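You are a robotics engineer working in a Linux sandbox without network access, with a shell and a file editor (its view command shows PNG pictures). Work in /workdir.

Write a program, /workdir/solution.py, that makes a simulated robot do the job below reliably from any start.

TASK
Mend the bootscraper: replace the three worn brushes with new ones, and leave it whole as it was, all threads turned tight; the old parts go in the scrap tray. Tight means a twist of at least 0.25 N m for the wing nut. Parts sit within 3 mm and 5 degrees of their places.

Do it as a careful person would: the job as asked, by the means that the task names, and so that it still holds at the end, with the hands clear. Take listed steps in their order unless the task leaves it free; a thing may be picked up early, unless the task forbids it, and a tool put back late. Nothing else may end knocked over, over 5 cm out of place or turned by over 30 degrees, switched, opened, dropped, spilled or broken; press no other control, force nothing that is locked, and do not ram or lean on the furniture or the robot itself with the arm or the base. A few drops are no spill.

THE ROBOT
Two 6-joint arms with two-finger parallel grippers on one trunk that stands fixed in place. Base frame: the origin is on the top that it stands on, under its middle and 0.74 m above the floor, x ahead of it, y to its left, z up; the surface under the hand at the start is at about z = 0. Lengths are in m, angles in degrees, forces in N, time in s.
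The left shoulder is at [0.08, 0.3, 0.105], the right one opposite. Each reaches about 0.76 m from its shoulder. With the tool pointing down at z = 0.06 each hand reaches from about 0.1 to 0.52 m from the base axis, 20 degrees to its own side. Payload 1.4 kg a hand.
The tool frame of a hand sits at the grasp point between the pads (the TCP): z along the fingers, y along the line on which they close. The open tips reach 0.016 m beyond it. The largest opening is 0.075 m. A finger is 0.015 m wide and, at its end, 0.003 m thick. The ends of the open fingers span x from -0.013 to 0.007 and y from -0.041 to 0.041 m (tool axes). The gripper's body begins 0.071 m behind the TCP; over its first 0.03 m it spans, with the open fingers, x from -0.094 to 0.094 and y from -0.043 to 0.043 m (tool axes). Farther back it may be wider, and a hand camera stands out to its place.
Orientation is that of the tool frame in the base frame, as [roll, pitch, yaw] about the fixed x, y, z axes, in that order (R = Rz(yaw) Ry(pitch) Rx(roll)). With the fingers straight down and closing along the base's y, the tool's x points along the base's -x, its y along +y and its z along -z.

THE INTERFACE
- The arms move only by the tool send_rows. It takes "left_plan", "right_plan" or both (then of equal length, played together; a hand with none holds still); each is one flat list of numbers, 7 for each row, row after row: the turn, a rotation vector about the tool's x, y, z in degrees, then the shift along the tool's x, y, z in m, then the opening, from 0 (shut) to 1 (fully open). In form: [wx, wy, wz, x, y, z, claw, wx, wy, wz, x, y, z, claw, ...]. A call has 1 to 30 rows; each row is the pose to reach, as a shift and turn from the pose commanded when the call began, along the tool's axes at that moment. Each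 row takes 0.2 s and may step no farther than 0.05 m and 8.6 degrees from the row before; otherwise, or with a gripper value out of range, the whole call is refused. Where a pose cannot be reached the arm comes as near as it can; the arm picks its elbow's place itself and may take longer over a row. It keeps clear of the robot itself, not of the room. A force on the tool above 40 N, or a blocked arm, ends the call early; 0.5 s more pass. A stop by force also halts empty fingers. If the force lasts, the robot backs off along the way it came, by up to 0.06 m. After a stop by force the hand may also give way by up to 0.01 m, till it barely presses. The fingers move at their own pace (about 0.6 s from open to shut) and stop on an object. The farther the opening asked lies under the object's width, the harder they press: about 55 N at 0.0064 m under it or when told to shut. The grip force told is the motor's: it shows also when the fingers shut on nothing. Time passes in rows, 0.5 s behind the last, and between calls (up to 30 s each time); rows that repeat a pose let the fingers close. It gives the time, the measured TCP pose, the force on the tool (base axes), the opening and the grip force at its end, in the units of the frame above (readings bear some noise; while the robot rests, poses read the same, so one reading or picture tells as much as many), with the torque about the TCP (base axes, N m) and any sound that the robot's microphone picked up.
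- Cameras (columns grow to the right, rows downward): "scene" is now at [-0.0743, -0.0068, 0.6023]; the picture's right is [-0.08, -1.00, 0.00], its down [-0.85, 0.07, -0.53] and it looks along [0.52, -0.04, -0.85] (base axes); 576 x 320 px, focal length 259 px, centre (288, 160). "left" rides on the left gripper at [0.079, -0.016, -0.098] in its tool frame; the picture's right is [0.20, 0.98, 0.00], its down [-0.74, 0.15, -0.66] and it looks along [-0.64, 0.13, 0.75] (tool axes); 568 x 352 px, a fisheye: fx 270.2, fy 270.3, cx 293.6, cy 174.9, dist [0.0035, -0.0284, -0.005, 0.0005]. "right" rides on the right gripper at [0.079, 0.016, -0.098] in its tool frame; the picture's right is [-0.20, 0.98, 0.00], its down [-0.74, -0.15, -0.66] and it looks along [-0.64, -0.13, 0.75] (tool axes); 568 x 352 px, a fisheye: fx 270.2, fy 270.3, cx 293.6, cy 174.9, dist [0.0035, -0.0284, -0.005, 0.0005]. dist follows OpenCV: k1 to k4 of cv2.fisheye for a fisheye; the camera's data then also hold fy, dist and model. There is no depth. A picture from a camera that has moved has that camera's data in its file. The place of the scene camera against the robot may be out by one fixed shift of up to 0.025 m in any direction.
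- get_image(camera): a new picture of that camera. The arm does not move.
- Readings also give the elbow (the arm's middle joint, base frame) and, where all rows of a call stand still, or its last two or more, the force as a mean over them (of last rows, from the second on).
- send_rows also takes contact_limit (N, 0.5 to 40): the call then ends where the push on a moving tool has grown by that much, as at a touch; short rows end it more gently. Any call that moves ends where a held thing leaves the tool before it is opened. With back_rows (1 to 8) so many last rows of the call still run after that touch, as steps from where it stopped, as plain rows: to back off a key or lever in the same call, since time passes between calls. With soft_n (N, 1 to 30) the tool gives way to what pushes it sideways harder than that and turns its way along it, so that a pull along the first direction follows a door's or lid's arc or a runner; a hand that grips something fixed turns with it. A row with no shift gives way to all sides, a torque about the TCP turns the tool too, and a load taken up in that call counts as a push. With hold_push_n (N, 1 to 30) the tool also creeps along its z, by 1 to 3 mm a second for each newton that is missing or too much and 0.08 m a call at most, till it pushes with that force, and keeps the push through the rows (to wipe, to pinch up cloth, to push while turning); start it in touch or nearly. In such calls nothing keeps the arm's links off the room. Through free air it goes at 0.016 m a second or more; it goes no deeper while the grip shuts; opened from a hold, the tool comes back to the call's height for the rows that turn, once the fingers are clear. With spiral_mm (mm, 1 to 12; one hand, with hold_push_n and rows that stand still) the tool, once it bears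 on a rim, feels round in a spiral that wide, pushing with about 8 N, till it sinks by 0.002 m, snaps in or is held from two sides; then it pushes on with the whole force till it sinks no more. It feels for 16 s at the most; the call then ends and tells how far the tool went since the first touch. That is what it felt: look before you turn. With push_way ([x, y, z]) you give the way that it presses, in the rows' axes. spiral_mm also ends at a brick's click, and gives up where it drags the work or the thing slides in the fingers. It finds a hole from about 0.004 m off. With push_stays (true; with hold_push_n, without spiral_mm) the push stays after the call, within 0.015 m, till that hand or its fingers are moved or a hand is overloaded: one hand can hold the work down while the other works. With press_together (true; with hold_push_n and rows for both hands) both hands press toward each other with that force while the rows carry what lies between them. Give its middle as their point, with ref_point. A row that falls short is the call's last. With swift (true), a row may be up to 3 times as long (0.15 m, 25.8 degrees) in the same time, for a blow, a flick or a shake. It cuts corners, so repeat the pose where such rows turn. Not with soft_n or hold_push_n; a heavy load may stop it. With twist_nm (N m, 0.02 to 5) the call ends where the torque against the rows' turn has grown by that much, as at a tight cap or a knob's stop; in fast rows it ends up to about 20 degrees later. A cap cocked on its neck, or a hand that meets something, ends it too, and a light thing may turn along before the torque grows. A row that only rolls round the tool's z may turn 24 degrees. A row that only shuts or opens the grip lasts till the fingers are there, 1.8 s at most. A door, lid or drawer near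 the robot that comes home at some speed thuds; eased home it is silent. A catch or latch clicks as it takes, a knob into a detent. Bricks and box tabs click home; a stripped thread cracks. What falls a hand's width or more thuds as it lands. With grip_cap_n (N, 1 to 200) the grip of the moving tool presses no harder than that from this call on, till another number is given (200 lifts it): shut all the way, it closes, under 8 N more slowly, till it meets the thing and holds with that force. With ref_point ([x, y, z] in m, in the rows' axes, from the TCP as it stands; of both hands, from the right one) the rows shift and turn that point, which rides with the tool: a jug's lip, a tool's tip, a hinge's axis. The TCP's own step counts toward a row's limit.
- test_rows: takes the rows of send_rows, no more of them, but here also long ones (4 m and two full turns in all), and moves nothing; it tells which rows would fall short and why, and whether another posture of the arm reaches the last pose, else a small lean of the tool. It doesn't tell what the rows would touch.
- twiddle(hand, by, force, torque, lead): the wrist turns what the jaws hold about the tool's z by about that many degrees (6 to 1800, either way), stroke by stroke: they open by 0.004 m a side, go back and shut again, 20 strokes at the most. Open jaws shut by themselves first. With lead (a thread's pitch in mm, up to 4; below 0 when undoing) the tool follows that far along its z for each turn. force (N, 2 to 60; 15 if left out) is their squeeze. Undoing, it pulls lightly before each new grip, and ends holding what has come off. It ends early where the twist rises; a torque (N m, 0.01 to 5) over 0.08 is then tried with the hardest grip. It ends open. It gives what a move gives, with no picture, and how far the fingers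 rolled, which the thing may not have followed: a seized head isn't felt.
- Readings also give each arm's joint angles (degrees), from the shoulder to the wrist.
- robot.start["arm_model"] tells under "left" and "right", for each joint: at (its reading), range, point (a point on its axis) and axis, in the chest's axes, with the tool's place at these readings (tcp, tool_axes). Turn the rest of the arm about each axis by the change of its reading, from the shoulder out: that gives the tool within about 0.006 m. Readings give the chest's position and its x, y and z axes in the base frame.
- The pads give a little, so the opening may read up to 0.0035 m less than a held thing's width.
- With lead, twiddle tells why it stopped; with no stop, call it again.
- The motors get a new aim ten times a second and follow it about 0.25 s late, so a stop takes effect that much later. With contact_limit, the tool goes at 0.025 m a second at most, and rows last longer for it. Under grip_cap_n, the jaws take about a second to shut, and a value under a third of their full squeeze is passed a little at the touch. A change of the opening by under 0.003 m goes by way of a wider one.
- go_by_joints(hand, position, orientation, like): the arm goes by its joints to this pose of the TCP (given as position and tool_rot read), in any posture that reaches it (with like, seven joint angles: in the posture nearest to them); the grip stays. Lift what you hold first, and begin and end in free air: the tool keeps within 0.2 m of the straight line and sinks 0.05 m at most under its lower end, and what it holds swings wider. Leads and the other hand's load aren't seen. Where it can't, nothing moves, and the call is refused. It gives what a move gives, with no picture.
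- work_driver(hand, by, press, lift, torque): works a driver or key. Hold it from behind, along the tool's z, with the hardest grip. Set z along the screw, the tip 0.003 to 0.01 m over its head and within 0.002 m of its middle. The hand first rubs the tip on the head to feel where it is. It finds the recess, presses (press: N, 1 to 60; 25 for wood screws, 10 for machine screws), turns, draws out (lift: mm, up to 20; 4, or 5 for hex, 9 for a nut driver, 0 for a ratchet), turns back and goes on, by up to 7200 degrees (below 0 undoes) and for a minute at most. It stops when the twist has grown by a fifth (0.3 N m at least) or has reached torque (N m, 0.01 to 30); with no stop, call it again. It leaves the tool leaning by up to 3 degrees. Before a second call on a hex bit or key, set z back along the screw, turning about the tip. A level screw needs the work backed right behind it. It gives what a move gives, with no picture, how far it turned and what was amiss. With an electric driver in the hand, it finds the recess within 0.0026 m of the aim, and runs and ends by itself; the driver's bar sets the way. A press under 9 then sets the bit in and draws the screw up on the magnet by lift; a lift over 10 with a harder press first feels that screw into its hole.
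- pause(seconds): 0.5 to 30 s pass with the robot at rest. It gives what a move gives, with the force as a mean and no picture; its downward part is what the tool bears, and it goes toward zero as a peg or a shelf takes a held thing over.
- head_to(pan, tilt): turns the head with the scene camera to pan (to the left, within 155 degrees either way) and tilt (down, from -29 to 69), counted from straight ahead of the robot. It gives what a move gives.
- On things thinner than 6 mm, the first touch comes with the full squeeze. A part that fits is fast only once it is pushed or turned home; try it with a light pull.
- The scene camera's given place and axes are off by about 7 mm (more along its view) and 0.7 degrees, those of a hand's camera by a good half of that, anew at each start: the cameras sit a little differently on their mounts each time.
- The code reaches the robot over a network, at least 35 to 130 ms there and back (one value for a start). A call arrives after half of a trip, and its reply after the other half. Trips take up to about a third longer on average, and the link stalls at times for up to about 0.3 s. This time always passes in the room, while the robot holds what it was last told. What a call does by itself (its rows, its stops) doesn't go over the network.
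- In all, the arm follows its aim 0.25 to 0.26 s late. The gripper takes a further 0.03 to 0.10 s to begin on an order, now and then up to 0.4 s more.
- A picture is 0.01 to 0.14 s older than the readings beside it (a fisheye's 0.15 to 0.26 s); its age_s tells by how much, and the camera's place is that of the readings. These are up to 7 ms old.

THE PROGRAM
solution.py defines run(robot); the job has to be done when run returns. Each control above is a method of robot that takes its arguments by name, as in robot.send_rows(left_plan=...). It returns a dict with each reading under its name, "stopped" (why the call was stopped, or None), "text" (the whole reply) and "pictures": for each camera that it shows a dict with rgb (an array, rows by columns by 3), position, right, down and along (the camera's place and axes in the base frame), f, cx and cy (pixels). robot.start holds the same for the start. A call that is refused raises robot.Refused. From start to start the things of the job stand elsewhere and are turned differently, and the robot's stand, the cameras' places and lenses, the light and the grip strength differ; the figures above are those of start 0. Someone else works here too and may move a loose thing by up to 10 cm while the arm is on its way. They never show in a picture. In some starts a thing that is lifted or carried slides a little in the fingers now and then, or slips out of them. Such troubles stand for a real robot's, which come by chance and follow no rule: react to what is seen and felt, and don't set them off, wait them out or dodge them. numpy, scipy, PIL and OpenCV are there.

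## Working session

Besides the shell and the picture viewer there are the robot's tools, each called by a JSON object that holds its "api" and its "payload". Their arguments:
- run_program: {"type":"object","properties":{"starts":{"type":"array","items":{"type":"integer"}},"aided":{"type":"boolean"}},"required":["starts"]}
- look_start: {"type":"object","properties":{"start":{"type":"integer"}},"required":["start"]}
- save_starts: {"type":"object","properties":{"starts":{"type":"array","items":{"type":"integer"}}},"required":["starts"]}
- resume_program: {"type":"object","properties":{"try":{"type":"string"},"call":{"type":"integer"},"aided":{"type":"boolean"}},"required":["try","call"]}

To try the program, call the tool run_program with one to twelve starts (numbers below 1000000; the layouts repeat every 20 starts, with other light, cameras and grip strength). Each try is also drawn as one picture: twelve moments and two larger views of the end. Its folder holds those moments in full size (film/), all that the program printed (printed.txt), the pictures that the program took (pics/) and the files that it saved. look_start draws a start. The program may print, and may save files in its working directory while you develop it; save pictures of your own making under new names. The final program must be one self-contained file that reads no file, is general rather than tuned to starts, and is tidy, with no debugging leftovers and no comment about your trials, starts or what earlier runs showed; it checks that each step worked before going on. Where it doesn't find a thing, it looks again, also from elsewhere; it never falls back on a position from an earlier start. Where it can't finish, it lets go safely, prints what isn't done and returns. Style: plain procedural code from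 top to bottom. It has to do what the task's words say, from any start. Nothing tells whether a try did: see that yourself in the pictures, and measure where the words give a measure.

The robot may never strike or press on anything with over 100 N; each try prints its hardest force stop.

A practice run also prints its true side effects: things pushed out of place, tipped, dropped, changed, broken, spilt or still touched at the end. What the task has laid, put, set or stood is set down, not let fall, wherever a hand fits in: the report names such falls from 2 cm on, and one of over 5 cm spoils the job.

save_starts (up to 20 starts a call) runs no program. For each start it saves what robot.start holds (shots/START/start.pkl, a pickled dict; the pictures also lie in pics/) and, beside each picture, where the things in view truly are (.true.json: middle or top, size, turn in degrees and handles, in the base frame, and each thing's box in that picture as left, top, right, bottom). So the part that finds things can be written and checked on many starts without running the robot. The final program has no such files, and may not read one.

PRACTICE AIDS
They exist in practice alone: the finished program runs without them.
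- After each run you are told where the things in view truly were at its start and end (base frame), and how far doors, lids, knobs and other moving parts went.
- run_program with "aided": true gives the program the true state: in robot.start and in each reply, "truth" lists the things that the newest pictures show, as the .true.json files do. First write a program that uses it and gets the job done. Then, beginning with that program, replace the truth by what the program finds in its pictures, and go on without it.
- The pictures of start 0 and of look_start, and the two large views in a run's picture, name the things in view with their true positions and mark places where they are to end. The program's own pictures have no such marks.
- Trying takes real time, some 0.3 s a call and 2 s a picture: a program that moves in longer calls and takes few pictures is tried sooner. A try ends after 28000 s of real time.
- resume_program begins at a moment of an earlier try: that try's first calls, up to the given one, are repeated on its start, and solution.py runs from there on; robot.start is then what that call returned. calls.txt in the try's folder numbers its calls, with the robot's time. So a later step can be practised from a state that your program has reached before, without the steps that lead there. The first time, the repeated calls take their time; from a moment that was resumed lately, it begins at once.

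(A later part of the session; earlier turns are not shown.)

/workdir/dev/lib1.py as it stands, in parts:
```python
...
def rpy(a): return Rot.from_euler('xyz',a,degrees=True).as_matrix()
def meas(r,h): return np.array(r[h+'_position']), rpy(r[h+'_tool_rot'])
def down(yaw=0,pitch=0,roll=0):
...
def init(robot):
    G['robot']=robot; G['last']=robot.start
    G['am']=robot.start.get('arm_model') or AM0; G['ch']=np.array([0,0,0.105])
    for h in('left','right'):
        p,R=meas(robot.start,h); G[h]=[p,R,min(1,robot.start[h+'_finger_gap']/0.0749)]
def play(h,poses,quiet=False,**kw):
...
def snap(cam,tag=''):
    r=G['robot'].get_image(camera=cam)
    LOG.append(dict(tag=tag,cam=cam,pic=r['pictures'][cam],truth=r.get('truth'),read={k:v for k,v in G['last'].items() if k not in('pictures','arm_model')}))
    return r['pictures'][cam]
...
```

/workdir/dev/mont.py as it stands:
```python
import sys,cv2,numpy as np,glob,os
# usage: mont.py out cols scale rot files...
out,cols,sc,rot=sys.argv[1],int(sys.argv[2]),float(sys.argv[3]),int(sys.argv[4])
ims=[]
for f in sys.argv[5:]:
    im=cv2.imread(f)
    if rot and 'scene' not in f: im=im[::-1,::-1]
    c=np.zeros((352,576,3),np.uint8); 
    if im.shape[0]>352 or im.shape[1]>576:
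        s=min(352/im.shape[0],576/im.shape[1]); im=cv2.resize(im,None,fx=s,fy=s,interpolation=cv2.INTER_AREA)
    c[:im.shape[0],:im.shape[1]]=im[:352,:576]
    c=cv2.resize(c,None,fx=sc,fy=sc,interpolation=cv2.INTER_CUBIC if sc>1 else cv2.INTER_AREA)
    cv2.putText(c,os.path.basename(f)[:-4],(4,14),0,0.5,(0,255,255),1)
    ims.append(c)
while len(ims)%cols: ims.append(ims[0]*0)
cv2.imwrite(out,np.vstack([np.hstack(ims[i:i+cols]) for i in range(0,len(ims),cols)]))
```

{"api": "run_program", "payload": {"starts": [2,5,4], "aided": true}}

```text
start 2: the program ran to its end; ended at 125 s after 143 calls; force stops 0; side effects: none; picture: runs/003_start2/film.png
truly, at the start (base frame, m): green sole brush middle [0.251, 0.257, 0.019], turned -167.0 degrees; green sole brush middle [0.418, 0.327, 0.019], turned -93.0 degrees; green sole brush middle [0.485, 0.283, 0.019], turned -89.0 degrees; black side brush middle [0.385, 0.078, 0.054], turned 90.0 degrees; black side brush middle [0.385, -0.093, 0.054], turned -90.0 degrees; wing nut middle [0.385, 0.094, 0.097], turned -90.0 degrees; wing nut middle [0.385, -0.109, 0.097], turned -90.0 degrees; worn brush middle [0.323, -0.008, 0.027], turned -90.0 degrees; worn brush middle [0.385, -0.008, 0.027], turned -90.0 degrees; worn brush middle [0.447, -0.008, 0.027], turned -90.0 degrees; scrap top [0.395, -0.308, 0.004], turned -90.0 degrees; scrap tray middle [0.395, -0.308, 0.018], turned -90.0 degrees; bootscraper base middle [0.385, -0.008, 0.05], turned -90.0 degrees; leaflet middle [0.631, -0.003, 0.133], turned -93.0 degrees
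truly, at the end (base frame, m): green sole brush middle [0.251, 0.257, 0.019], turned -167.0 degrees; green sole brush middle [0.418, 0.327, 0.019], turned -93.0 degrees; green sole brush middle [0.485, 0.283, 0.019], turned -89.0 degrees; black side brush middle [0.385, 0.078, 0.054], turned 90.0 degrees; black side brush middle [0.385, -0.093, 0.054], turned -90.0 degrees; wing nut middle [0.385, 0.094, 0.097], turned -90.0 degrees; wing nut middle [0.385, -0.109, 0.097], turned -90.0 degrees; worn brush middle [0.323, -0.008, 0.027], turned -90.0 degrees; worn brush middle [0.385, -0.008, 0.027], turned -90.0 degrees; worn brush middle [0.447, -0.008, 0.027], turned -90.0 degrees; scrap top [0.395, -0.308, 0.004], turned -90.0 degrees; scrap tray middle [0.395, -0.308, 0.018], turned -90.0 degrees; bootscraper base middle [0.385, -0.008, 0.05], turned -90.0 degrees
76.5  
left cmd [ 0.3849 -0.008   0.16  ] err [-0.5 -2.1  0.2] [ 0.2 -0.3  0.2] F [3.8, -3.7, 2.8] M [0.01, 0.01, 0.02] gap 0.0749 0.1 t 79.4  
left cmd [ 0.355 -0.008  0.16 ] err [ 1.9  1.  -6.2] [0.4 0.8 0.9] F [-1.3, 1.0, -0.5] M [-0.03, -0.07, 0.03] gap 0.0749 0.2 t 82.4  
left cmd [0.385 0.022 0.16 ] err [-2.6 -1.6 -5.8] [0.3 0.9 0.4] F [-2.1, 0.6, -2.4] M [-0.02, -0.02, 0.07] gap 0.0749 0.1 t 85.4  
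left cmd [0.385 0.052 0.15 ] err [-1.1 -3.  -6. ] [0.2 0.7 0.4] F [5.8, -5.7, 3.8] M [0.02, 0.06, 0.06] gap 0.0749 0.1 t 88.1  
left cmd [0.385 0.092 0.14 ] err [-0.7 -3.6 -4.2] [0.3 0.4 0.4] F [4.1, -4.4, 2.5] M [-0.01, 0.01, 0.01] gap 0.0749 0.0 t 90.2  
left cmd [0.385 0.142 0.14 ] err [ 0.  -1.3 -3.6] [0.5 0.5 0.2] F [-0.1, -0.9, -0.2] M [-0.01, -0.02, 0.02] gap 0.0749 0.0 t 92.3  
left cmd [0.325 0.142 0.14 ] err [ 1.8  0.8 -2.1] [ 0.6  0.6 -0.2] F [3.5, -1.9, 2.7] M [0.02, 0.04, -0.09] gap 0.0749 0.1 t 95.0  
left cmd [0.285 0.142 0.14 ] err [ 1.6  1.2 -2.3] [ 0.5  0.4 -0.2] F [3.9, -2.0, 0.9] M [0.06, 0.0, -0.08] gap 0.0749 0.1 t 97.7  
left cmd [0.285 0.092 0.14 ] err [-0.6  1.6  0.7] [-0.1 -0.1 -0.3] F [-2.6, 3.6, -2.5] M [-0.01, -0.01, -0.07] gap 0.0749 0.2 t 101.2  
left cmd [0.355 0.092 0.14 ] err [-0.7  0.7  0.6] [-0.2 -0.4 -0.7] F [-2.0, 0.8, -1.5] M [0.03, -0.08, -0.02] gap 0.0749 0.1 t 103.9  
left cmd [0.235 0.092 0.14 ] err [ 1.9  0.5 -2.4] [0.3 0.3 1. ] F [1.9, -0.5, 0.1] M [-0.01, 0.03, 0.04] gap 0.0749 0.1 t 107.2  
left cmd [0.235 0.092 0.09 ] err [ 1.6 -0.7  1.3] [-0.2 -0.2  0.8] F [0.2, -1.0, 1.4] M [-0.02, 0.02, 0.06] gap 0.0749 0.0 t 109.3  
left cmd [0.235 0.012 0.09 ] err [0.8 2.7 0.2] [-0.2 -0.1 -0. ] F [-3.7, 3.3, -2.6] M [-0.01, -0.05, 0.01] gap 0.0749 0.1 t 111.6  
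left cmd [0.235 0.012 0.17 ] err [ 1.9  1.5 -8.6] [ 1.1  0.6 -0.1] F [-0.8, 1.0, -1.9] M [-0.06, 0.01, -0.05] gap 0.0749 0.1 t 113.9  
left cmd [0.2499 0.33   0.17  ] err [2.2 0.7 0.8] [0.2 0.  0.1] F [2.4, -1.2, 2.4] M [0.06, 0.01, 0.04] gap 0.0749 0.1 t 117.6  
left cmd [0.2499 0.33   0.17  ] err [2.1 0.8 0.8] [0.4 0.1 0.1] F [2.0, 0.0, 0.6] M [0.0, 0.01, 0.02] gap 0.0382 0.1 t 119.5  
left cmd [0.2499 0.33   0.17  ] err [1.9 1.1 0.8] [0.2 0.1 0.2] F [1.5, -0.5, 0.5] M [0.05, 0.0, 0.0] gap 0.0151 0.1 t 121.3  
left cmd [0.2499 0.33   0.17  ] err [1.9 1.1 0.7] [0.2 0.1 0.2] F [1.7, -0.8, 0.9] M [0.0, 0.01, 0.01] gap 0.0 46.3 t 123.2  
left cmd [0.2499 0.33   0.17  ] err [1.9 1.  0.7] [0.2 0.1 0.2] F [1.0, 0.2, 1.1] M [0.02, -0.03, 0.02] gap 0.0749 0.1 t 125.2

start 5: the program ran to its end; ended at 133 s after 143 calls; force stops 0; side effects: none; picture: runs/003_start5/film.png
truly, at the start (base frame, m): green sole brush middle [0.157, 0.119, 0.019], turned -67.0 degrees; green sole brush middle [0.284, 0.233, 0.019], turned -85.0 degrees; green sole brush middle [0.467, 0.264, 0.019], turned -173.0 degrees; black side brush middle [0.335, 0.028, 0.054], turned 90.0 degrees; black side brush middle [0.335, -0.143, 0.054], turned -90.0 degrees; wing nut middle [0.335, 0.044, 0.097], turned -90.0 degrees; wing nut middle [0.335, -0.159, 0.097], turned -90.0 degrees; worn brush middle [0.273, -0.058, 0.027], turned -90.0 degrees; worn brush middle [0.335, -0.058, 0.027], turned -90.0 degrees; worn brush middle [0.397, -0.058, 0.027], turned -90.0 degrees; scrap top [0.345, -0.358, 0.004], turned -90.0 degrees; scrap tray middle [0.345, -0.358, 0.018], turned -90.0 degrees; bootscraper base middle [0.335, -0.058, 0.05], turned -90.0 degrees; leaflet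 middle [0.584, -0.049, 0.133], turned -93.0 degrees
truly, at the end (base frame, m): green sole brush middle [0.157, 0.119, 0.019], turned -67.0 degrees; green sole brush middle [0.284, 0.233, 0.019], turned -85.0 degrees; green sole brush middle [0.467, 0.264, 0.019], turned -173.0 degrees; black side brush middle [0.335, 0.028, 0.054], turned 90.0 degrees; black side brush middle [0.335, -0.143, 0.054], turned -90.0 degrees; wing nut middle [0.335, 0.044, 0.097], turned -90.0 degrees; wing nut middle [0.335, -0.159, 0.097], turned -90.0 degrees; worn brush middle [0.273, -0.058, 0.027], turned -90.0 degrees; worn brush middle [0.335, -0.058, 0.027], turned -90.0 degrees; worn brush middle [0.397, -0.058, 0.027], turned -90.0 degrees; scrap top [0.345, -0.358, 0.004], turned -90.0 degrees; scrap tray middle [0.345, -0.358, 0.018], turned -90.0 degrees; bootscraper base middle [0.335, -0.058, 0.05], turned -90.0 degrees; leaflet middle [0.584, -0.049, 0.133], turned -93.0 degrees
t 81.5  
left cmd [ 0.335 -0.058  0.16 ] err [-2.4  0.7  1.1] [-0.  -0.3  0.3] F [-5.1, 4.6, -4.2] M [0.01, -0.01, 0.05] gap 0.075 0.0 t 84.1  
left cmd [ 0.305 -0.058  0.16 ] err [ 2.4 -1.  -5.6] [0.5 0.7 0.7] F [5.5, -8.3, 3.9] M [0.05, 0.02, 0.04] gap 0.075 0.0 t 87.2  
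left cmd [ 0.335 -0.028  0.16 ] err [ 0.  -5.1  1.4] [-1.2 -0.5  0.2] F [2.1, -5.3, 2.1] M [-0.01, -0.03, 0.04] gap 0.075 0.0 t 90.5  
left cmd [0.335 0.002 0.15 ] err [-0.7 -1.  -4.8] [0.4 0.8 0.3] F [4.9, -6.2, 3.5] M [0.05, 0.04, 0.04] gap 0.075 0.0 t 93.4  
left cmd [0.335 0.042 0.14 ] err [-1.8 -2.4 -5.1] [0.4 0.5 0.3] F [3.0, -4.8, 3.3] M [0.04, 0.02, 0.02] gap 0.075 0.0 t 95.7  
left cmd [0.335 0.092 0.14 ] err [-0.9 -2.8 -4. ] [0.6 0.4 0.3] F [4.8, -4.2, 3.1] M [0.02, 0.02, 0.06] gap 0.075 0.1 t 98.0  
left cmd [0.275 0.092 0.14 ] err [ 2.2 -0.1 -2. ] [ 0.6  0.5 -0.1] F [3.1, -3.1, 2.3] M [0.01, 0.02, -0.06] gap 0.075 0.1 t 100.9  
left cmd [0.235 0.092 0.14 ] err [ 2.1 -0.  -1.5] [ 0.5  0.4 -0.3] F [3.7, -3.5, 1.9] M [0.04, 0.04, -0.08] gap 0.075 0.1 t 103.6  
left cmd [0.235 0.042 0.14 ] err [-1.7  1.2  0.2] [ 0.1  0.1 -0.1] F [-1.3, 2.5, -0.2] M [0.0, 0.01, -0.06] gap 0.075 0.1 t 107.2  
left cmd [0.305 0.042 0.14 ] err [-3.5  1.6 -0.7] [-0.1 -0.3 -1.1] F [-3.9, 2.5, -2.3] M [0.0, -0.05, -0.01] gap 0.075 0.1 t 110.2  
left cmd [0.185 0.042 0.14 ] err [ 1.3 -0.7 -1.7] [0.4 0.3 0.6] F [3.1, -2.8, 1.4] M [0.0, 0.05, 0.08] gap 0.075 0.1 t 113.6  
left cmd [0.185 0.042 0.09 ] err [ 1.3 -1.5  1.3] [-0.1 -0.   0.6] F [1.3, -2.8, 1.3] M [0.0, 0.03, 0.05] gap 0.075 0.0 t 115.9  
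left cmd [ 0.185 -0.038  0.09 ] err [-0.1  3.   0.4] [-0.3 -0.1 -0.2] F [-1.9, 5.3, -2.1] M [-0.09, -0.05, -0.03] gap 0.075 0.2 t 118.4  
left cmd [ 0.185 -0.038  0.17 ] err [-0.6  1.2 -9. ] [ 1.1  0.2 -0.1] F [-0.5, 2.3, -2.8] M [-0.05, -0.09, -0.02] gap 0.075 0.2 t 120.9  
left cmd [0.2499 0.33   0.17  ] err [ 1.6 -0.4  1. ] [ 0.3  0.1 -0. ] F [2.6, -0.7, 1.7] M [0.05, 0.06, 0.07] gap 0.075 0.0 t 125.0  
left cmd [0.2499 0.33   0.17  ] err [1.1 0.3 1.1] [0.3 0.2 0.2] F [2.3, -0.7, 0.7] M [0.05, 0.01, 0.04] gap 0.038 0.0 t 127.0  
left cmd [0.2499 0.33   0.17  ] err [0.9 0.2 1. ] [0.3 0.2 0.2] F [0.1, -1.5, 0.6] M [0.06, 0.0, 0.04] gap 0.015 0.0 t 128.9  
left cmd [0.2499 0.33   0.17  ] err [0.8 0.2 1. ] [0.3 0.2 0.2] F [0.7, -0.3, 0.6] M [0.03, 0.01, 0.02] gap 0.0 45.4 t 130.9  
left cmd [0.2499 0.33   0.17  ] err [1.  0.  1.2] [ 0.2  0.1 -0. ] F [1.3, -0.1, 0.2] M [0.03, 0.01, -0.01] gap 0.075 0.1 t 133.1

start 4: the program ran to its end; ended at 132 s after 143 calls; force stops 0; side effects: none; picture: runs/003_start4/film.png
truly, at the start (base frame, m): green sole brush middle [0.244, 0.413, 0.019], turned 123.0 degrees; green sole brush middle [0.405, 0.352, 0.019], turned -87.0 degrees; green sole brush middle [0.552, 0.445, 0.019], turned 90.0 degrees; black side brush middle [0.385, 0.178, 0.054], turned 90.0 degrees; black side brush middle [0.385, 0.007, 0.054], turned -90.0 degrees; wing nut middle [0.385, 0.194, 0.097], turned -90.0 degrees; wing nut middle [0.385, -0.009, 0.097], turned -90.0 degrees; worn brush middle [0.323, 0.092, 0.027], turned -90.0 degrees; worn brush middle [0.385, 0.092, 0.027], turned -90.0 degrees; worn brush middle [0.447, 0.092, 0.027], turned -90.0 degrees; scrap top [0.395, -0.208, 0.004], turned -90.0 degrees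; scrap tray middle [0.395, -0.208, 0.018], turned -90.0 degrees; bootscraper base middle [0.385, 0.092, 0.05], turned -90.0 degrees; leaflet middle [0.628, 0.105, 0.133], turned -92.0 degrees; drinks bottle middle [0.38, -0.698, 0.077], turned -90.0 degrees
truly, at the end (base frame, m): green sole brush middle [0.244, 0.413, 0.019], turned 123.0 degrees; green sole brush middle [0.405, 0.352, 0.019], turned -87.0 degrees; green sole brush middle [0.552, 0.445, 0.019], turned 90.0 degrees; black side brush middle [0.385, 0.178, 0.054], turned 90.0 degrees; black side brush middle [0.385, 0.007, 0.054], turned -90.0 degrees; wing nut middle [0.385, 0.194, 0.097], turned -90.0 degrees; wing nut middle [0.385, -0.009, 0.097], turned -90.0 degrees; worn brush middle [0.323, 0.092, 0.027], turned -90.0 degrees; worn brush middle [0.385, 0.092, 0.027], turned -90.0 degrees; worn brush middle [0.447, 0.092, 0.027], turned -90.0 degrees; scrap top [0.395, -0.208, 0.004], turned -90.0 degrees; scrap tray middle [0.395, -0.208, 0.018], turned -90.0 degrees; bootscraper base middle [0.385, 0.092, 0.05], turned -90.0 degrees; drinks bottle middle [0.38, -0.698, 0.077], turned -90.0 degrees; table tennis ball middle [0.115, -0.688, 0.028], turned 90.0 degrees; kit caddy middle [0.28, -0.742, 0.023], turned -90.0 degrees
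385 0.092 0.16 ] err [-3.4  0.1  3.2] [-0. -0.  0.] F [0.3, -1.8, 0.1] M [0.02, 0.06, 0.11] gap 0.0751 0.0 t 86.1  
left cmd [0.355  0.092  0.1599] err [ 2.1 -0.8 -3.3] [0.1 0.4 0.6] F [4.6, -3.4, 2.1] M [0.0, 0.02, 0.04] gap 0.0751 0.0 t 88.9  
left cmd [0.385 0.122 0.16 ] err [-3.2 -1.2 -1.5] [-0.1  0.4  0.2] F [-1.1, 0.2, 0.1] M [-0.03, 0.03, 0.09] gap 0.0751 0.1 t 91.7  
left cmd [0.385 0.152 0.15 ] err [ 1.7 -2.7 -2.2] [0.3 0.5 0.4] F [4.8, -3.8, 1.9] M [0.0, 0.06, 0.01] gap 0.0751 0.1 t 94.5  
left cmd [0.385 0.192 0.14 ] err [-0.2 -1.3 -1.9] [0.2 0.3 0.2] F [3.2, -1.5, 1.3] M [0.04, 0.03, 0.04] gap 0.0751 0.1 t 96.7  
left cmd [0.385 0.242 0.14 ] err [-1.1 -1.3 -1.6] [0.2 0.2 0.2] F [4.0, -2.1, 1.4] M [0.04, 0.03, 0.03] gap 0.0751 0.1 t 98.9  
left cmd [0.325 0.242 0.14 ] err [ 0.6  0.6 -0.6] [ 0.1  0.4 -0.2] F [2.2, -1.1, 1.5] M [0.02, 0.04, -0.02] gap 0.0751 0.1 t 101.8  
left cmd [0.285 0.242 0.14 ] err [ 0.9 -0.1 -0.2] [ 0.1  0.4 -0.1] F [2.9, 0.3, 1.6] M [-0.05, 0.06, -0.03] gap 0.0751 0.1 t 104.1  
left cmd [0.285 0.192 0.14 ] err [-1.5  1.7 -1.2] [-0.   0.4 -0.3] F [-2.6, 2.1, -3.2] M [0.03, -0.01, -0.05] gap 0.0751 0.0 t 107.9  
left cmd [0.355 0.192 0.14 ] err [-0.9  0.5  0.4] [-0.1 -0.2 -0.6] F [-4.0, 0.7, -2.6] M [0.01, 0.0, -0.08] gap 0.0751 0.1 t 110.7  
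left cmd [0.2349 0.192  0.14  ] err [2.6 0.7 0. ] [-0.   0.4  0.8] F [3.0, -1.2, 3.0] M [0.03, 0.02, 0.07] gap 0.0751 0.1 t 114.1  
left cmd [0.235 0.192 0.09 ] err [ 1.4 -0.   1.8] [-0.2 -0.   0.5] F [3.4, -1.2, 1.6] M [-0.01, 0.11, -0.03] gap 0.0751 0.1 t 116.3  
left cmd [0.235 0.112 0.09 ] err [-4.6  3.7 -1.1] [ 0.   0.5 -0.2] F [-3.1, 3.6, -2.0] M [-0.03, -0.01, -0.04] gap 0.0751 0.0 t 118.7  
left cmd [0.235 0.112 0.17 ] err [-1.9  2.  -0.2] [-0.2  0.2 -0.1] F [-2.1, 2.7, -2.6] M [-0.06, 0.01, 0.01] gap 0.0751 0.0 t 121.0  
left cmd [0.2499 0.33   0.17  ] err [ 2.3  1.6 -1.2] [ 0.2 -0.3  0.3] F [2.6, 0.3, 1.8] M [-0.03, -0.02, 0.06] gap 0.0751 0.0 t 124.3  
left cmd [0.2499 0.33   0.17  ] err [ 1.8  1.8 -1.2] [ 0.2 -0.1  0. ] F [1.0, 1.2, 0.5] M [-0.01, 0.0, 0.05] gap 0.0381 0.1 t 126.2  
left cmd [0.2499 0.33   0.17  ] err [ 1.5  1.7 -1.3] [ 0.2 -0.2  0.1] F [2.7, 0.7, 0.3] M [0.0, 0.02, 0.0] gap 0.015 0.0 t 128.1  
left cmd [0.2499 0.33   0.17  ] err [ 1.5  1.6 -1.3] [ 0.2 -0.2  0. ] F [1.3, -0.6, 0.3] M [-0.02, 0.03, 0.0] gap 0.0 41.1 t 130.0  
left cmd [0.2499 0.33   0.17  ] err [ 1.4  1.8 -1.4] [ 0.2 -0.2  0.1] F [2.0, -0.1, 1.1] M [-0.03, 0.0, 0.01] gap 0.0751 0.1 t 132.1
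```

```bash
cd /workdir; ls runs/003_start2; p=runs/003_start2/pics; f=($(ls $p/*_right.png | tail -n +2)); python3 dev/mont.py pics/m.png 3 1.0 1 ${f[0]} ${f[1]} ${f[3]} ${f[5]} ${f[6]} ${f[8]} ${f[10]} ${f[11]} ${f[13]} ${f[17]} ${f[21]} ${f[23]}
```

```text
calls.txt
film
film.png
log.pkl
pics
printed.txt
solution.py
```

View /workdir/pics/m.png

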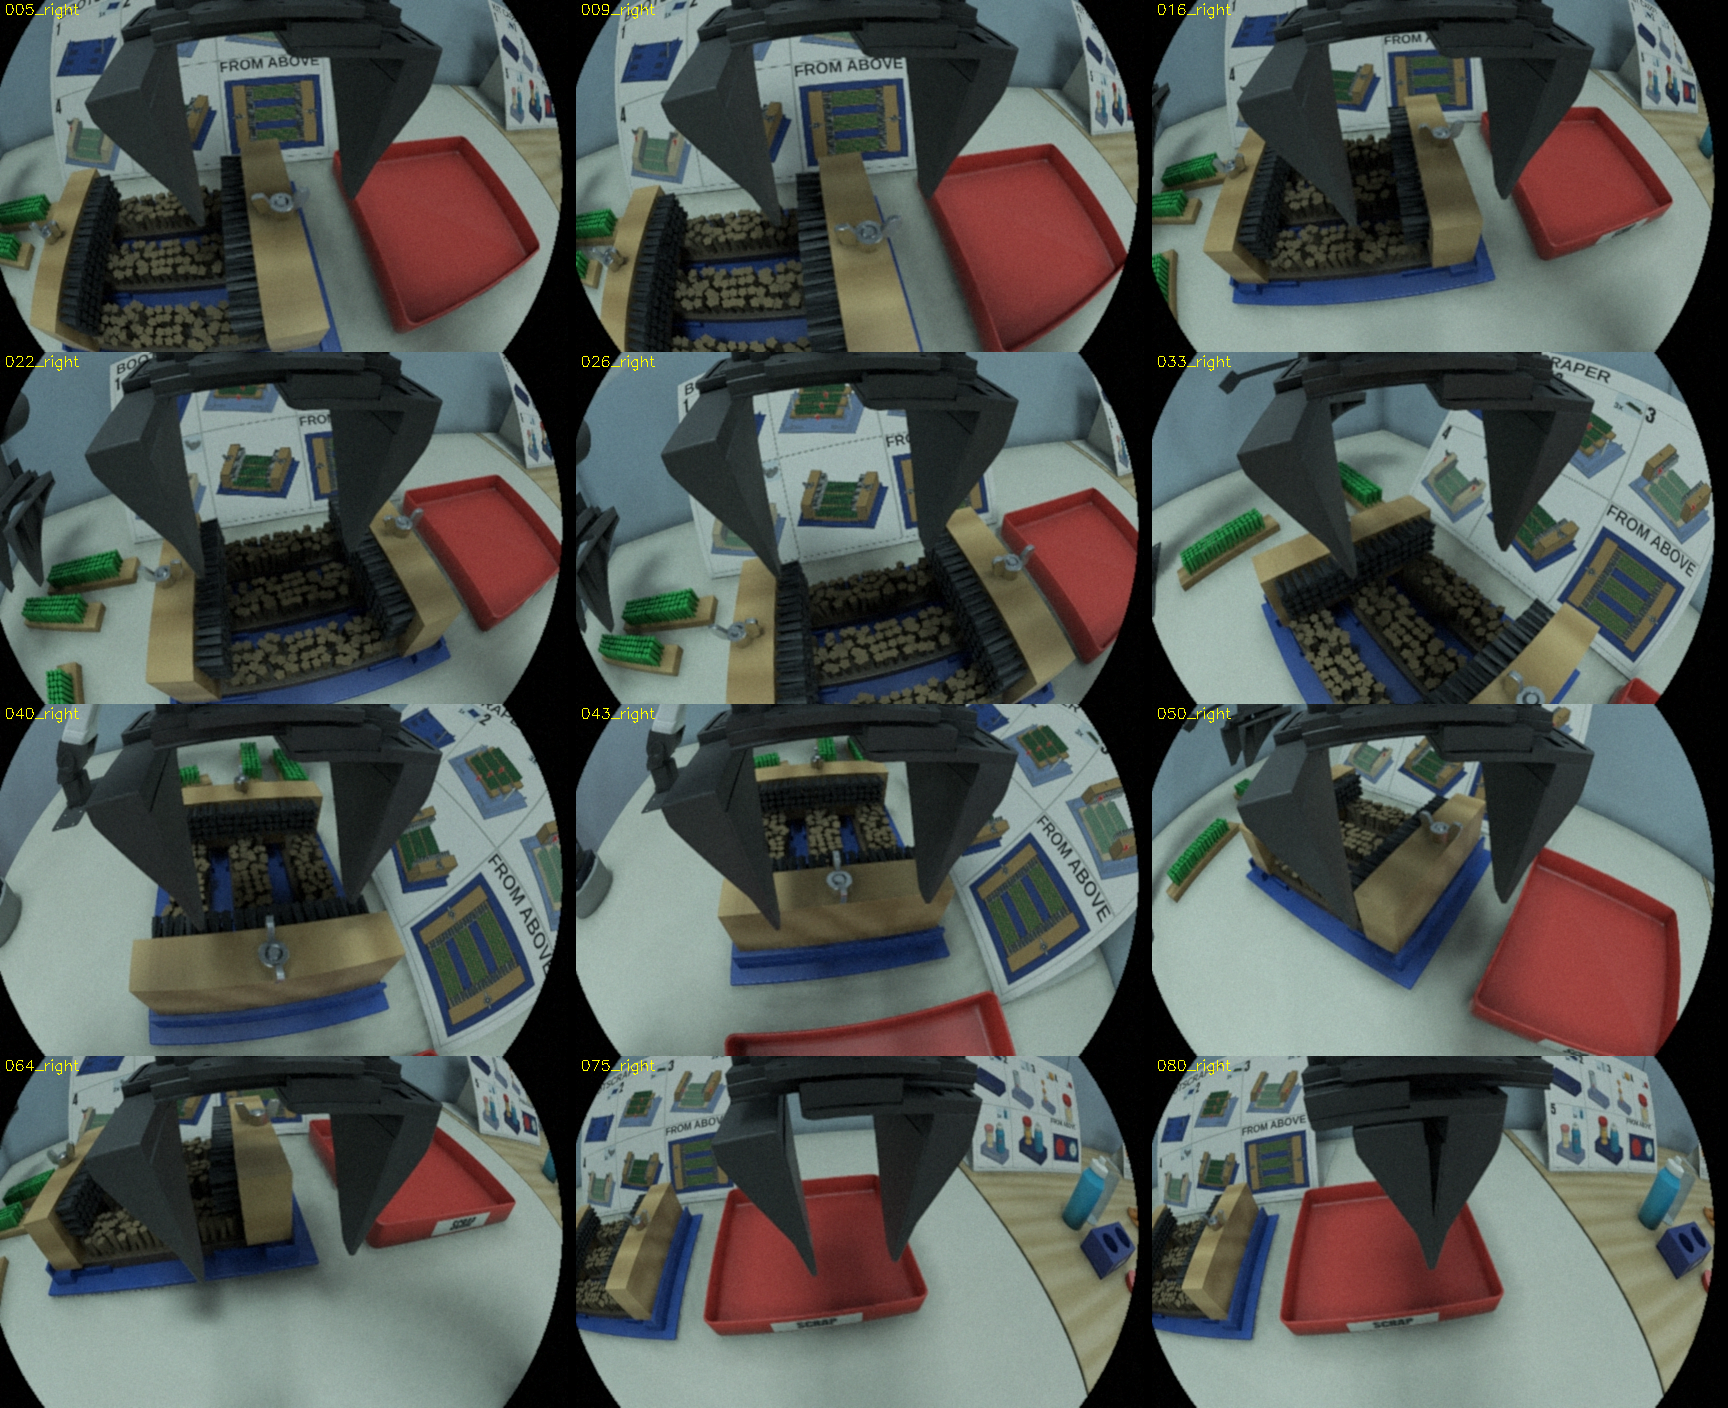

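```bash
cd /workdir; cat > dev/vis0.py <<'EOF'
import numpy as np,cv2,pickle
from scipy.spatial.transform import Rotation as Rot
def rv(v):
    return cv2.Rodrigues(np.asarray(v,float))[0]
def campose(pic):
    R=np.array([pic['right'],pic['down'],pic['along']]).T
    u,_,vt=np.linalg.svd(R); return np.array(pic['position'],float),u@vt
def proj(pic,C,R,P):
    X=(np.atleast_2d(P)-C)@R
    r=np.hypot(X[:,0],X[:,1])+1e-12
    if 'dist' in pic:
        th=np.arctan2(r,X[:,2]); k=pic['dist']; t2=th*th
        s=th*(1+t2*(k[0]+t2*(k[1]+t2*(k[2]+t2*k[3]))))/r
    else: s=1/np.maximum(X[:,2],1e-3)
    return np.c_[pic['cx']+pic['f']*s*X[:,0],pic['cy']+pic.get('fy',pic['f'])*s*X[:,1]]
def rays(pic,uv):
    uv=np.atleast_2d(uv).astype(float)
    x=(uv[:,0]-pic['cx'])/pic['f']; y=(uv[:,1]-pic['cy'])/pic.get('fy',pic['f']); r=np.hypot(x,y)+1e-12
    if 'dist' in pic:
        k=pic['dist']; th=r.copy()
        for _ in range(8):
            t2=th*th; th=r/(1+t2*(k[0]+t2*(k[1]+t2*(k[2]+t2*k[3]))))
    else: th=np.arctan(r)
    return np.c_[np.sin(th)*x/r,np.sin(th)*y/r,np.cos(th)]
def boxedges(lo,hi):
    E=[]
    for a in range(3):
        b,c=(a+1)%3,(a+2)%3
        for u in(0,1):
            for v in(0,1):
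                p=np.zeros(3);q=np.zeros(3)
                p[a],q[a]=lo[a],hi[a]; p[b]=q[b]=(lo,hi)[u][b]; p[c]=q[c]=(lo,hi)[v][c]; E.append((p,q))
    return E
def draw(im,pic,C,R,E,col,sc=1):
    for p,q in E:
        P=p+np.linspace(0,1,20)[:,None]*(q-p)
        if (((P-C)@R)[:,2]<0.0).any(): continue
        uv=(proj(pic,C,R,P)+0.5)*sc-0.5
        cv2.polylines(im,[np.round(uv*16).astype(np.int32)],False,col,1,cv2.LINE_AA,4)
def big(pic,sc=2,gamma=0.7):
    im=cv2.resize(pic['rgb'][:,:,::-1],None,fx=sc,fy=sc,interpolation=cv2.INTER_CUBIC)
    return (255*(im/255.)**gamma).astype(np.uint8)
def tile(ims,cols):
    ims=list(ims)
    while len(ims)%cols: ims.append(ims[0]*0)
    return np.vstack([np.hstack(ims[i:i+cols]) for i in range(0,len(ims),cols)])
EOF
cat > dev/t1.py <<'EOF'
from vis0 import *
ims=[]
for s,b in((2,(.385,-.008)),(5,(.335,-.058)),(4,(.385,.092))):
  L=pickle.load(open(f'../runs/003_start{s}/log.pkl','rb'))
  for i in (3,34):
    pic=L[i]['pic']; C,R=campose(pic); im=big(pic,1.5); C=C-[b[0],b[1],0]
    draw(im,pic,C,R,boxedges([-.105,-.135,0],[.105,.135,.008]),(255,255,0),1.5)
    for sg in(-1,1): draw(im,pic,C,R,boxedges([-.088,sg*.0835,.022],[.088,sg*.1135,.086]),(0,0,255),1.5)
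    ims.append(im[::-1,::-1])
cv2.imwrite('../pics/m.png',tile(ims,2))
EOF
cd dev; python3 t1.py
```

```text
(no output)
```

View /workdir/pics/m.png

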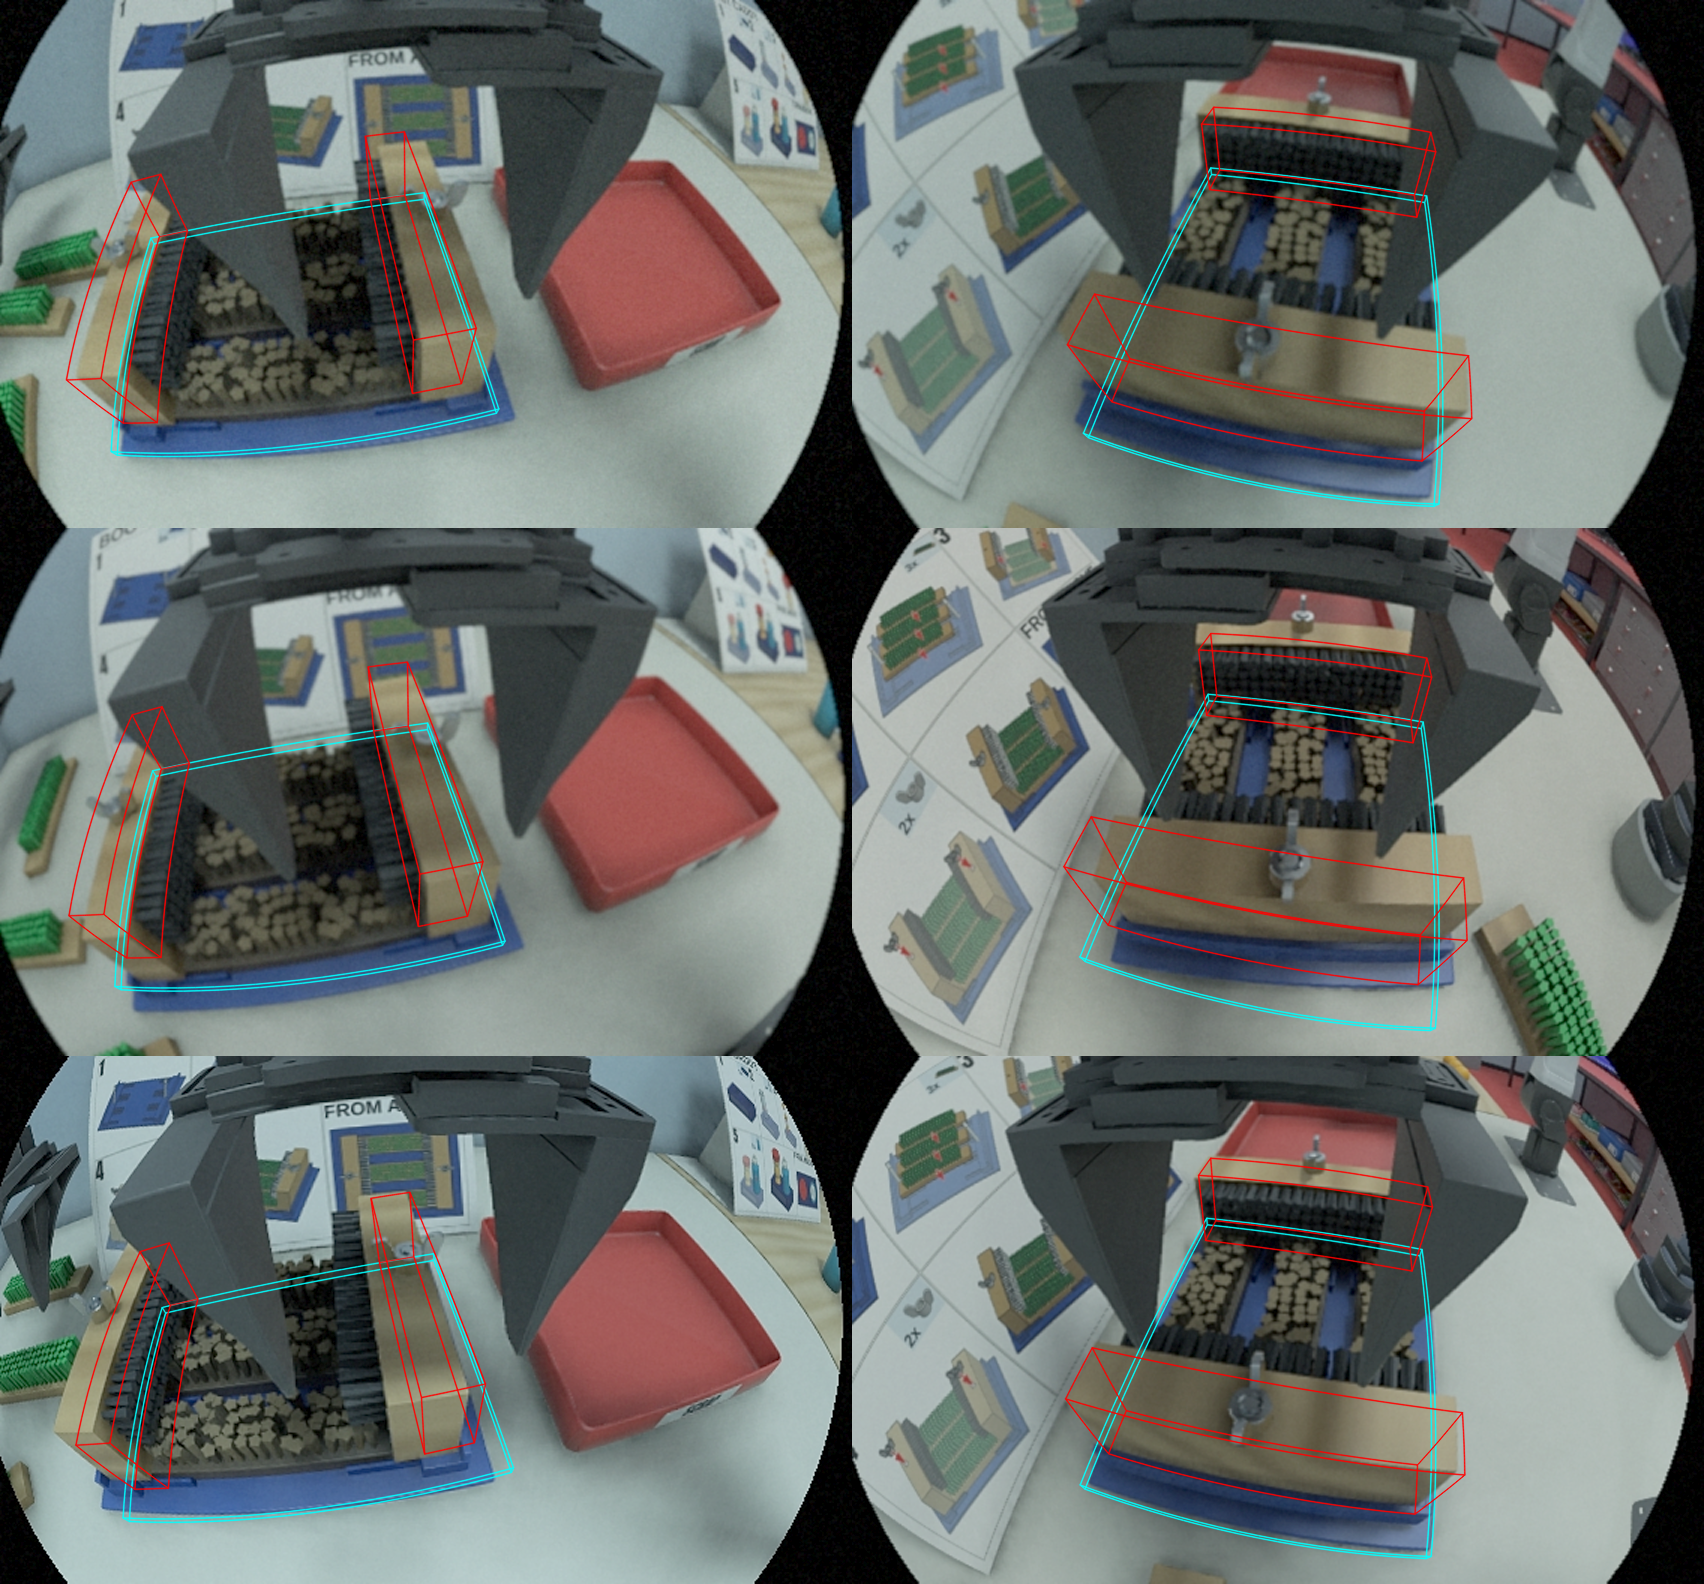

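```bash
cd /workdir/dev; cat > t2.py <<'EOF'
from vis0 import *
def chroma(rgb):
    im=cv2.GaussianBlur(rgb.astype(np.float32),(0,0),0.8)
    L=np.log(im+6); a=L[...,0]-L[...,1]; b=L[...,2]-L[...,1]; v=im.mean(2)
    m=(v>np.percentile(v,65))&(np.abs(a)<.35)&(np.abs(b)<.3)
    H,xe,ye=np.histogram2d(a[m],b[m],bins=(70,60),range=((-.35,.35),(-.3,.3)))
    H=cv2.GaussianBlur(H,(0,0),2); i,j=np.unravel_index(H.argmax(),H.shape)
    a0,b0=xe[i]+.005,ye[j]+.005
    w=np.median(v[m&(np.abs(a-a0)<.04)&(np.abs(b-b0)<.04)])
    return a-a0,b-b0,v/w,(a0,b0,w)
ims=[]
for s in (2,5,4):
  L=pickle.load(open(f'../runs/003_start{s}/log.pkl','rb'))
  for idx in (range(0,20),range(25,45),[-1]):
    H=np.zeros((400,400)); W=[]
    for i in idx:
        a,b,v,w=chroma(L[i]['pic']['rgb']); m=v>.08; W.append(w)
        H+=np.histogram2d(b[m],a[m],bins=400,range=((-2,2),(-2,2)))[0]
    print(s,np.mean(W,0).round(2),np.std(W,0).round(3))
    im=cv2.applyColorMap((np.log1p(H)/np.log1p(H.max())*255).astype(np.uint8),cv2.COLORMAP_TURBO)
    for k in range(0,400,50): im[k,::4]=255; im[::4,k]=255
    ims.append(im[50:350,25:375])
cv2.imwrite('../pics/m.png',tile(ims,3))
EOF
python3 t2.py
```

```text
2 [-1.2000e-01 -4.0000e-02  1.5709e+02] [5.0000e-03 6.0000e-03 1.0292e+01]
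2 [-1.2000e-01 -5.0000e-02  1.4155e+02] [5.000e-03 5.000e-03 9.411e+00]
2 [-1.0000e-01 -6.0000e-02  1.4295e+02] [0. 0. 0.]
5 [-1.0000e-01 -4.0000e-02  1.3325e+02] [5.000e-03 4.000e-03 6.743e+00]
5 [-5.0000e-02 -6.0000e-02  1.3395e+02] [6.000e-03 7.000e-03 7.352e+00]
5 [-9.0000e-02 -6.0000e-02  1.4551e+02] [0. 0. 0.]
4 [-1.6000e-01 -1.0000e-02  1.6273e+02] [4.000e-03 7.000e-03 9.558e+00]
4 [-9.0000e-02 -4.0000e-02  1.4902e+02] [6.00e-03 6.00e-03 6.36e+00]
4 [-1.6000e-01 -1.0000e-02  1.1984e+02] [0. 0. 0.]
```

View /workdir/pics/m.png

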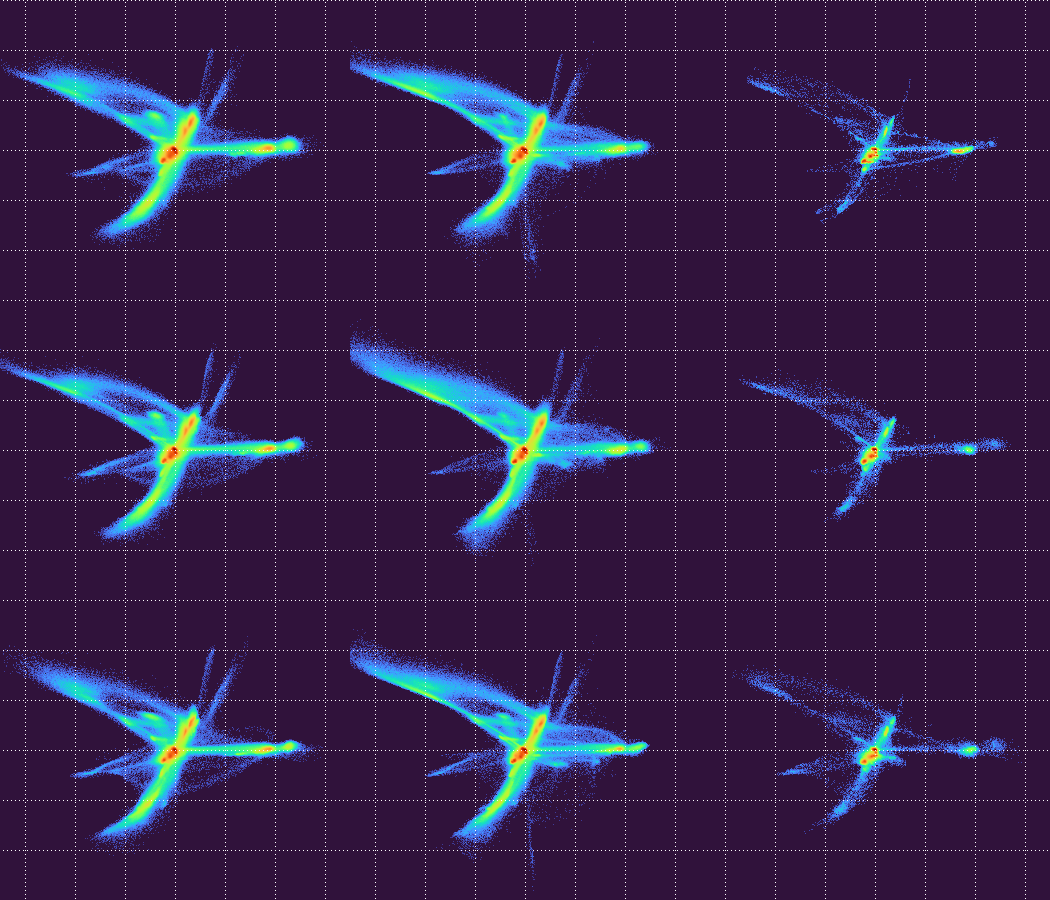

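```bash
cd /workdir/dev; cat > t3.py <<'EOF'
from vis0 import *
L=pickle.load(open(f'../runs/003_start4/log.pkl','rb'))
ims=[]
for i in (44,45,20,21):
    pic=L[i]['pic']; im=big(pic,2,0.55)[2*120:,2*80:2*500].copy()
    for u in range(100,500,50): im[::6,2*(u-80)]=(0,255,255); cv2.putText(im,str(u),(2*(u-80)+2,12),0,.4,(0,0,255))
    for v in range(150,352,50): im[2*(v-120),::6]=(0,255,255); cv2.putText(im,str(v),(2,2*(v-120)-2),0,.4,(0,0,255))
    ims.append(im); print(L[i]['cam'],L[i]['read'][L[i]['cam']+'_finger_gap'])
    h=L[i]['cam'];C,R=campose(pic); p=np.array(L[i]['read'][h+'_position']); Rt=Rot.from_euler('xyz',L[i]['read'][h+'_tool_rot'],degrees=True).as_matrix()
    print(((C-p)@Rt).round(4),(Rt.T@R).T.round(4).tolist())
cv2.imwrite('../pics/m.png',tile(ims,2))
import glob
for h in('left','right'):
  A=[]
  for s in range(20):
    d=pickle.load(open(f'../shots/{s}/start.pkl','rb')); C,R=campose(d['pictures'][h]); p=np.array(d[h+'_position']); Rt=Rot.from_euler('xyz',d[h+'_tool_rot'],degrees=True).as_matrix()
    A.append(np.r_[(C-p)@Rt,Rot.from_matrix(Rt.T@R).as_rotvec()])
  print(h,np.mean(A,0).round(5),np.std(A,0).round(5))
EOF
python3 t3.py
```

```text
left 0.0751
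[ 0.0778 -0.0182 -0.0977] [[0.2022, 0.9793, 0.0], [-0.7385, 0.1525, -0.6567], [-0.6432, 0.1328, 0.7541]]
left 0.0381
[ 0.0776 -0.0182 -0.0975] [[0.2034, 0.9791, -0.0004], [-0.7374, 0.1529, -0.6579], [-0.6441, 0.1341, 0.7531]]
right 0.0751
[ 0.0791  0.0164 -0.0968] [[-0.2029, 0.9792, 0.0003], [-0.7381, -0.1527, -0.6572], [-0.6435, -0.1336, 0.7537]]
right 0.0381
[ 0.079   0.0167 -0.0969] [[-0.203, 0.9792, 0.0007], [-0.7381, -0.1526, -0.6572], [-0.6435, -0.1339, 0.7537]]
left [ 0.0784  -0.01629 -0.09754 -0.5998  -0.48781  1.3035 ] [0.00123 0.00089 0.00037 0.00111 0.00107 0.0008 ]
right [ 0.07864  0.01624 -0.09714 -0.51527 -0.63269  1.68944] [0.00046 0.00032 0.00035 0.00113 0.00112 0.001  ]
```

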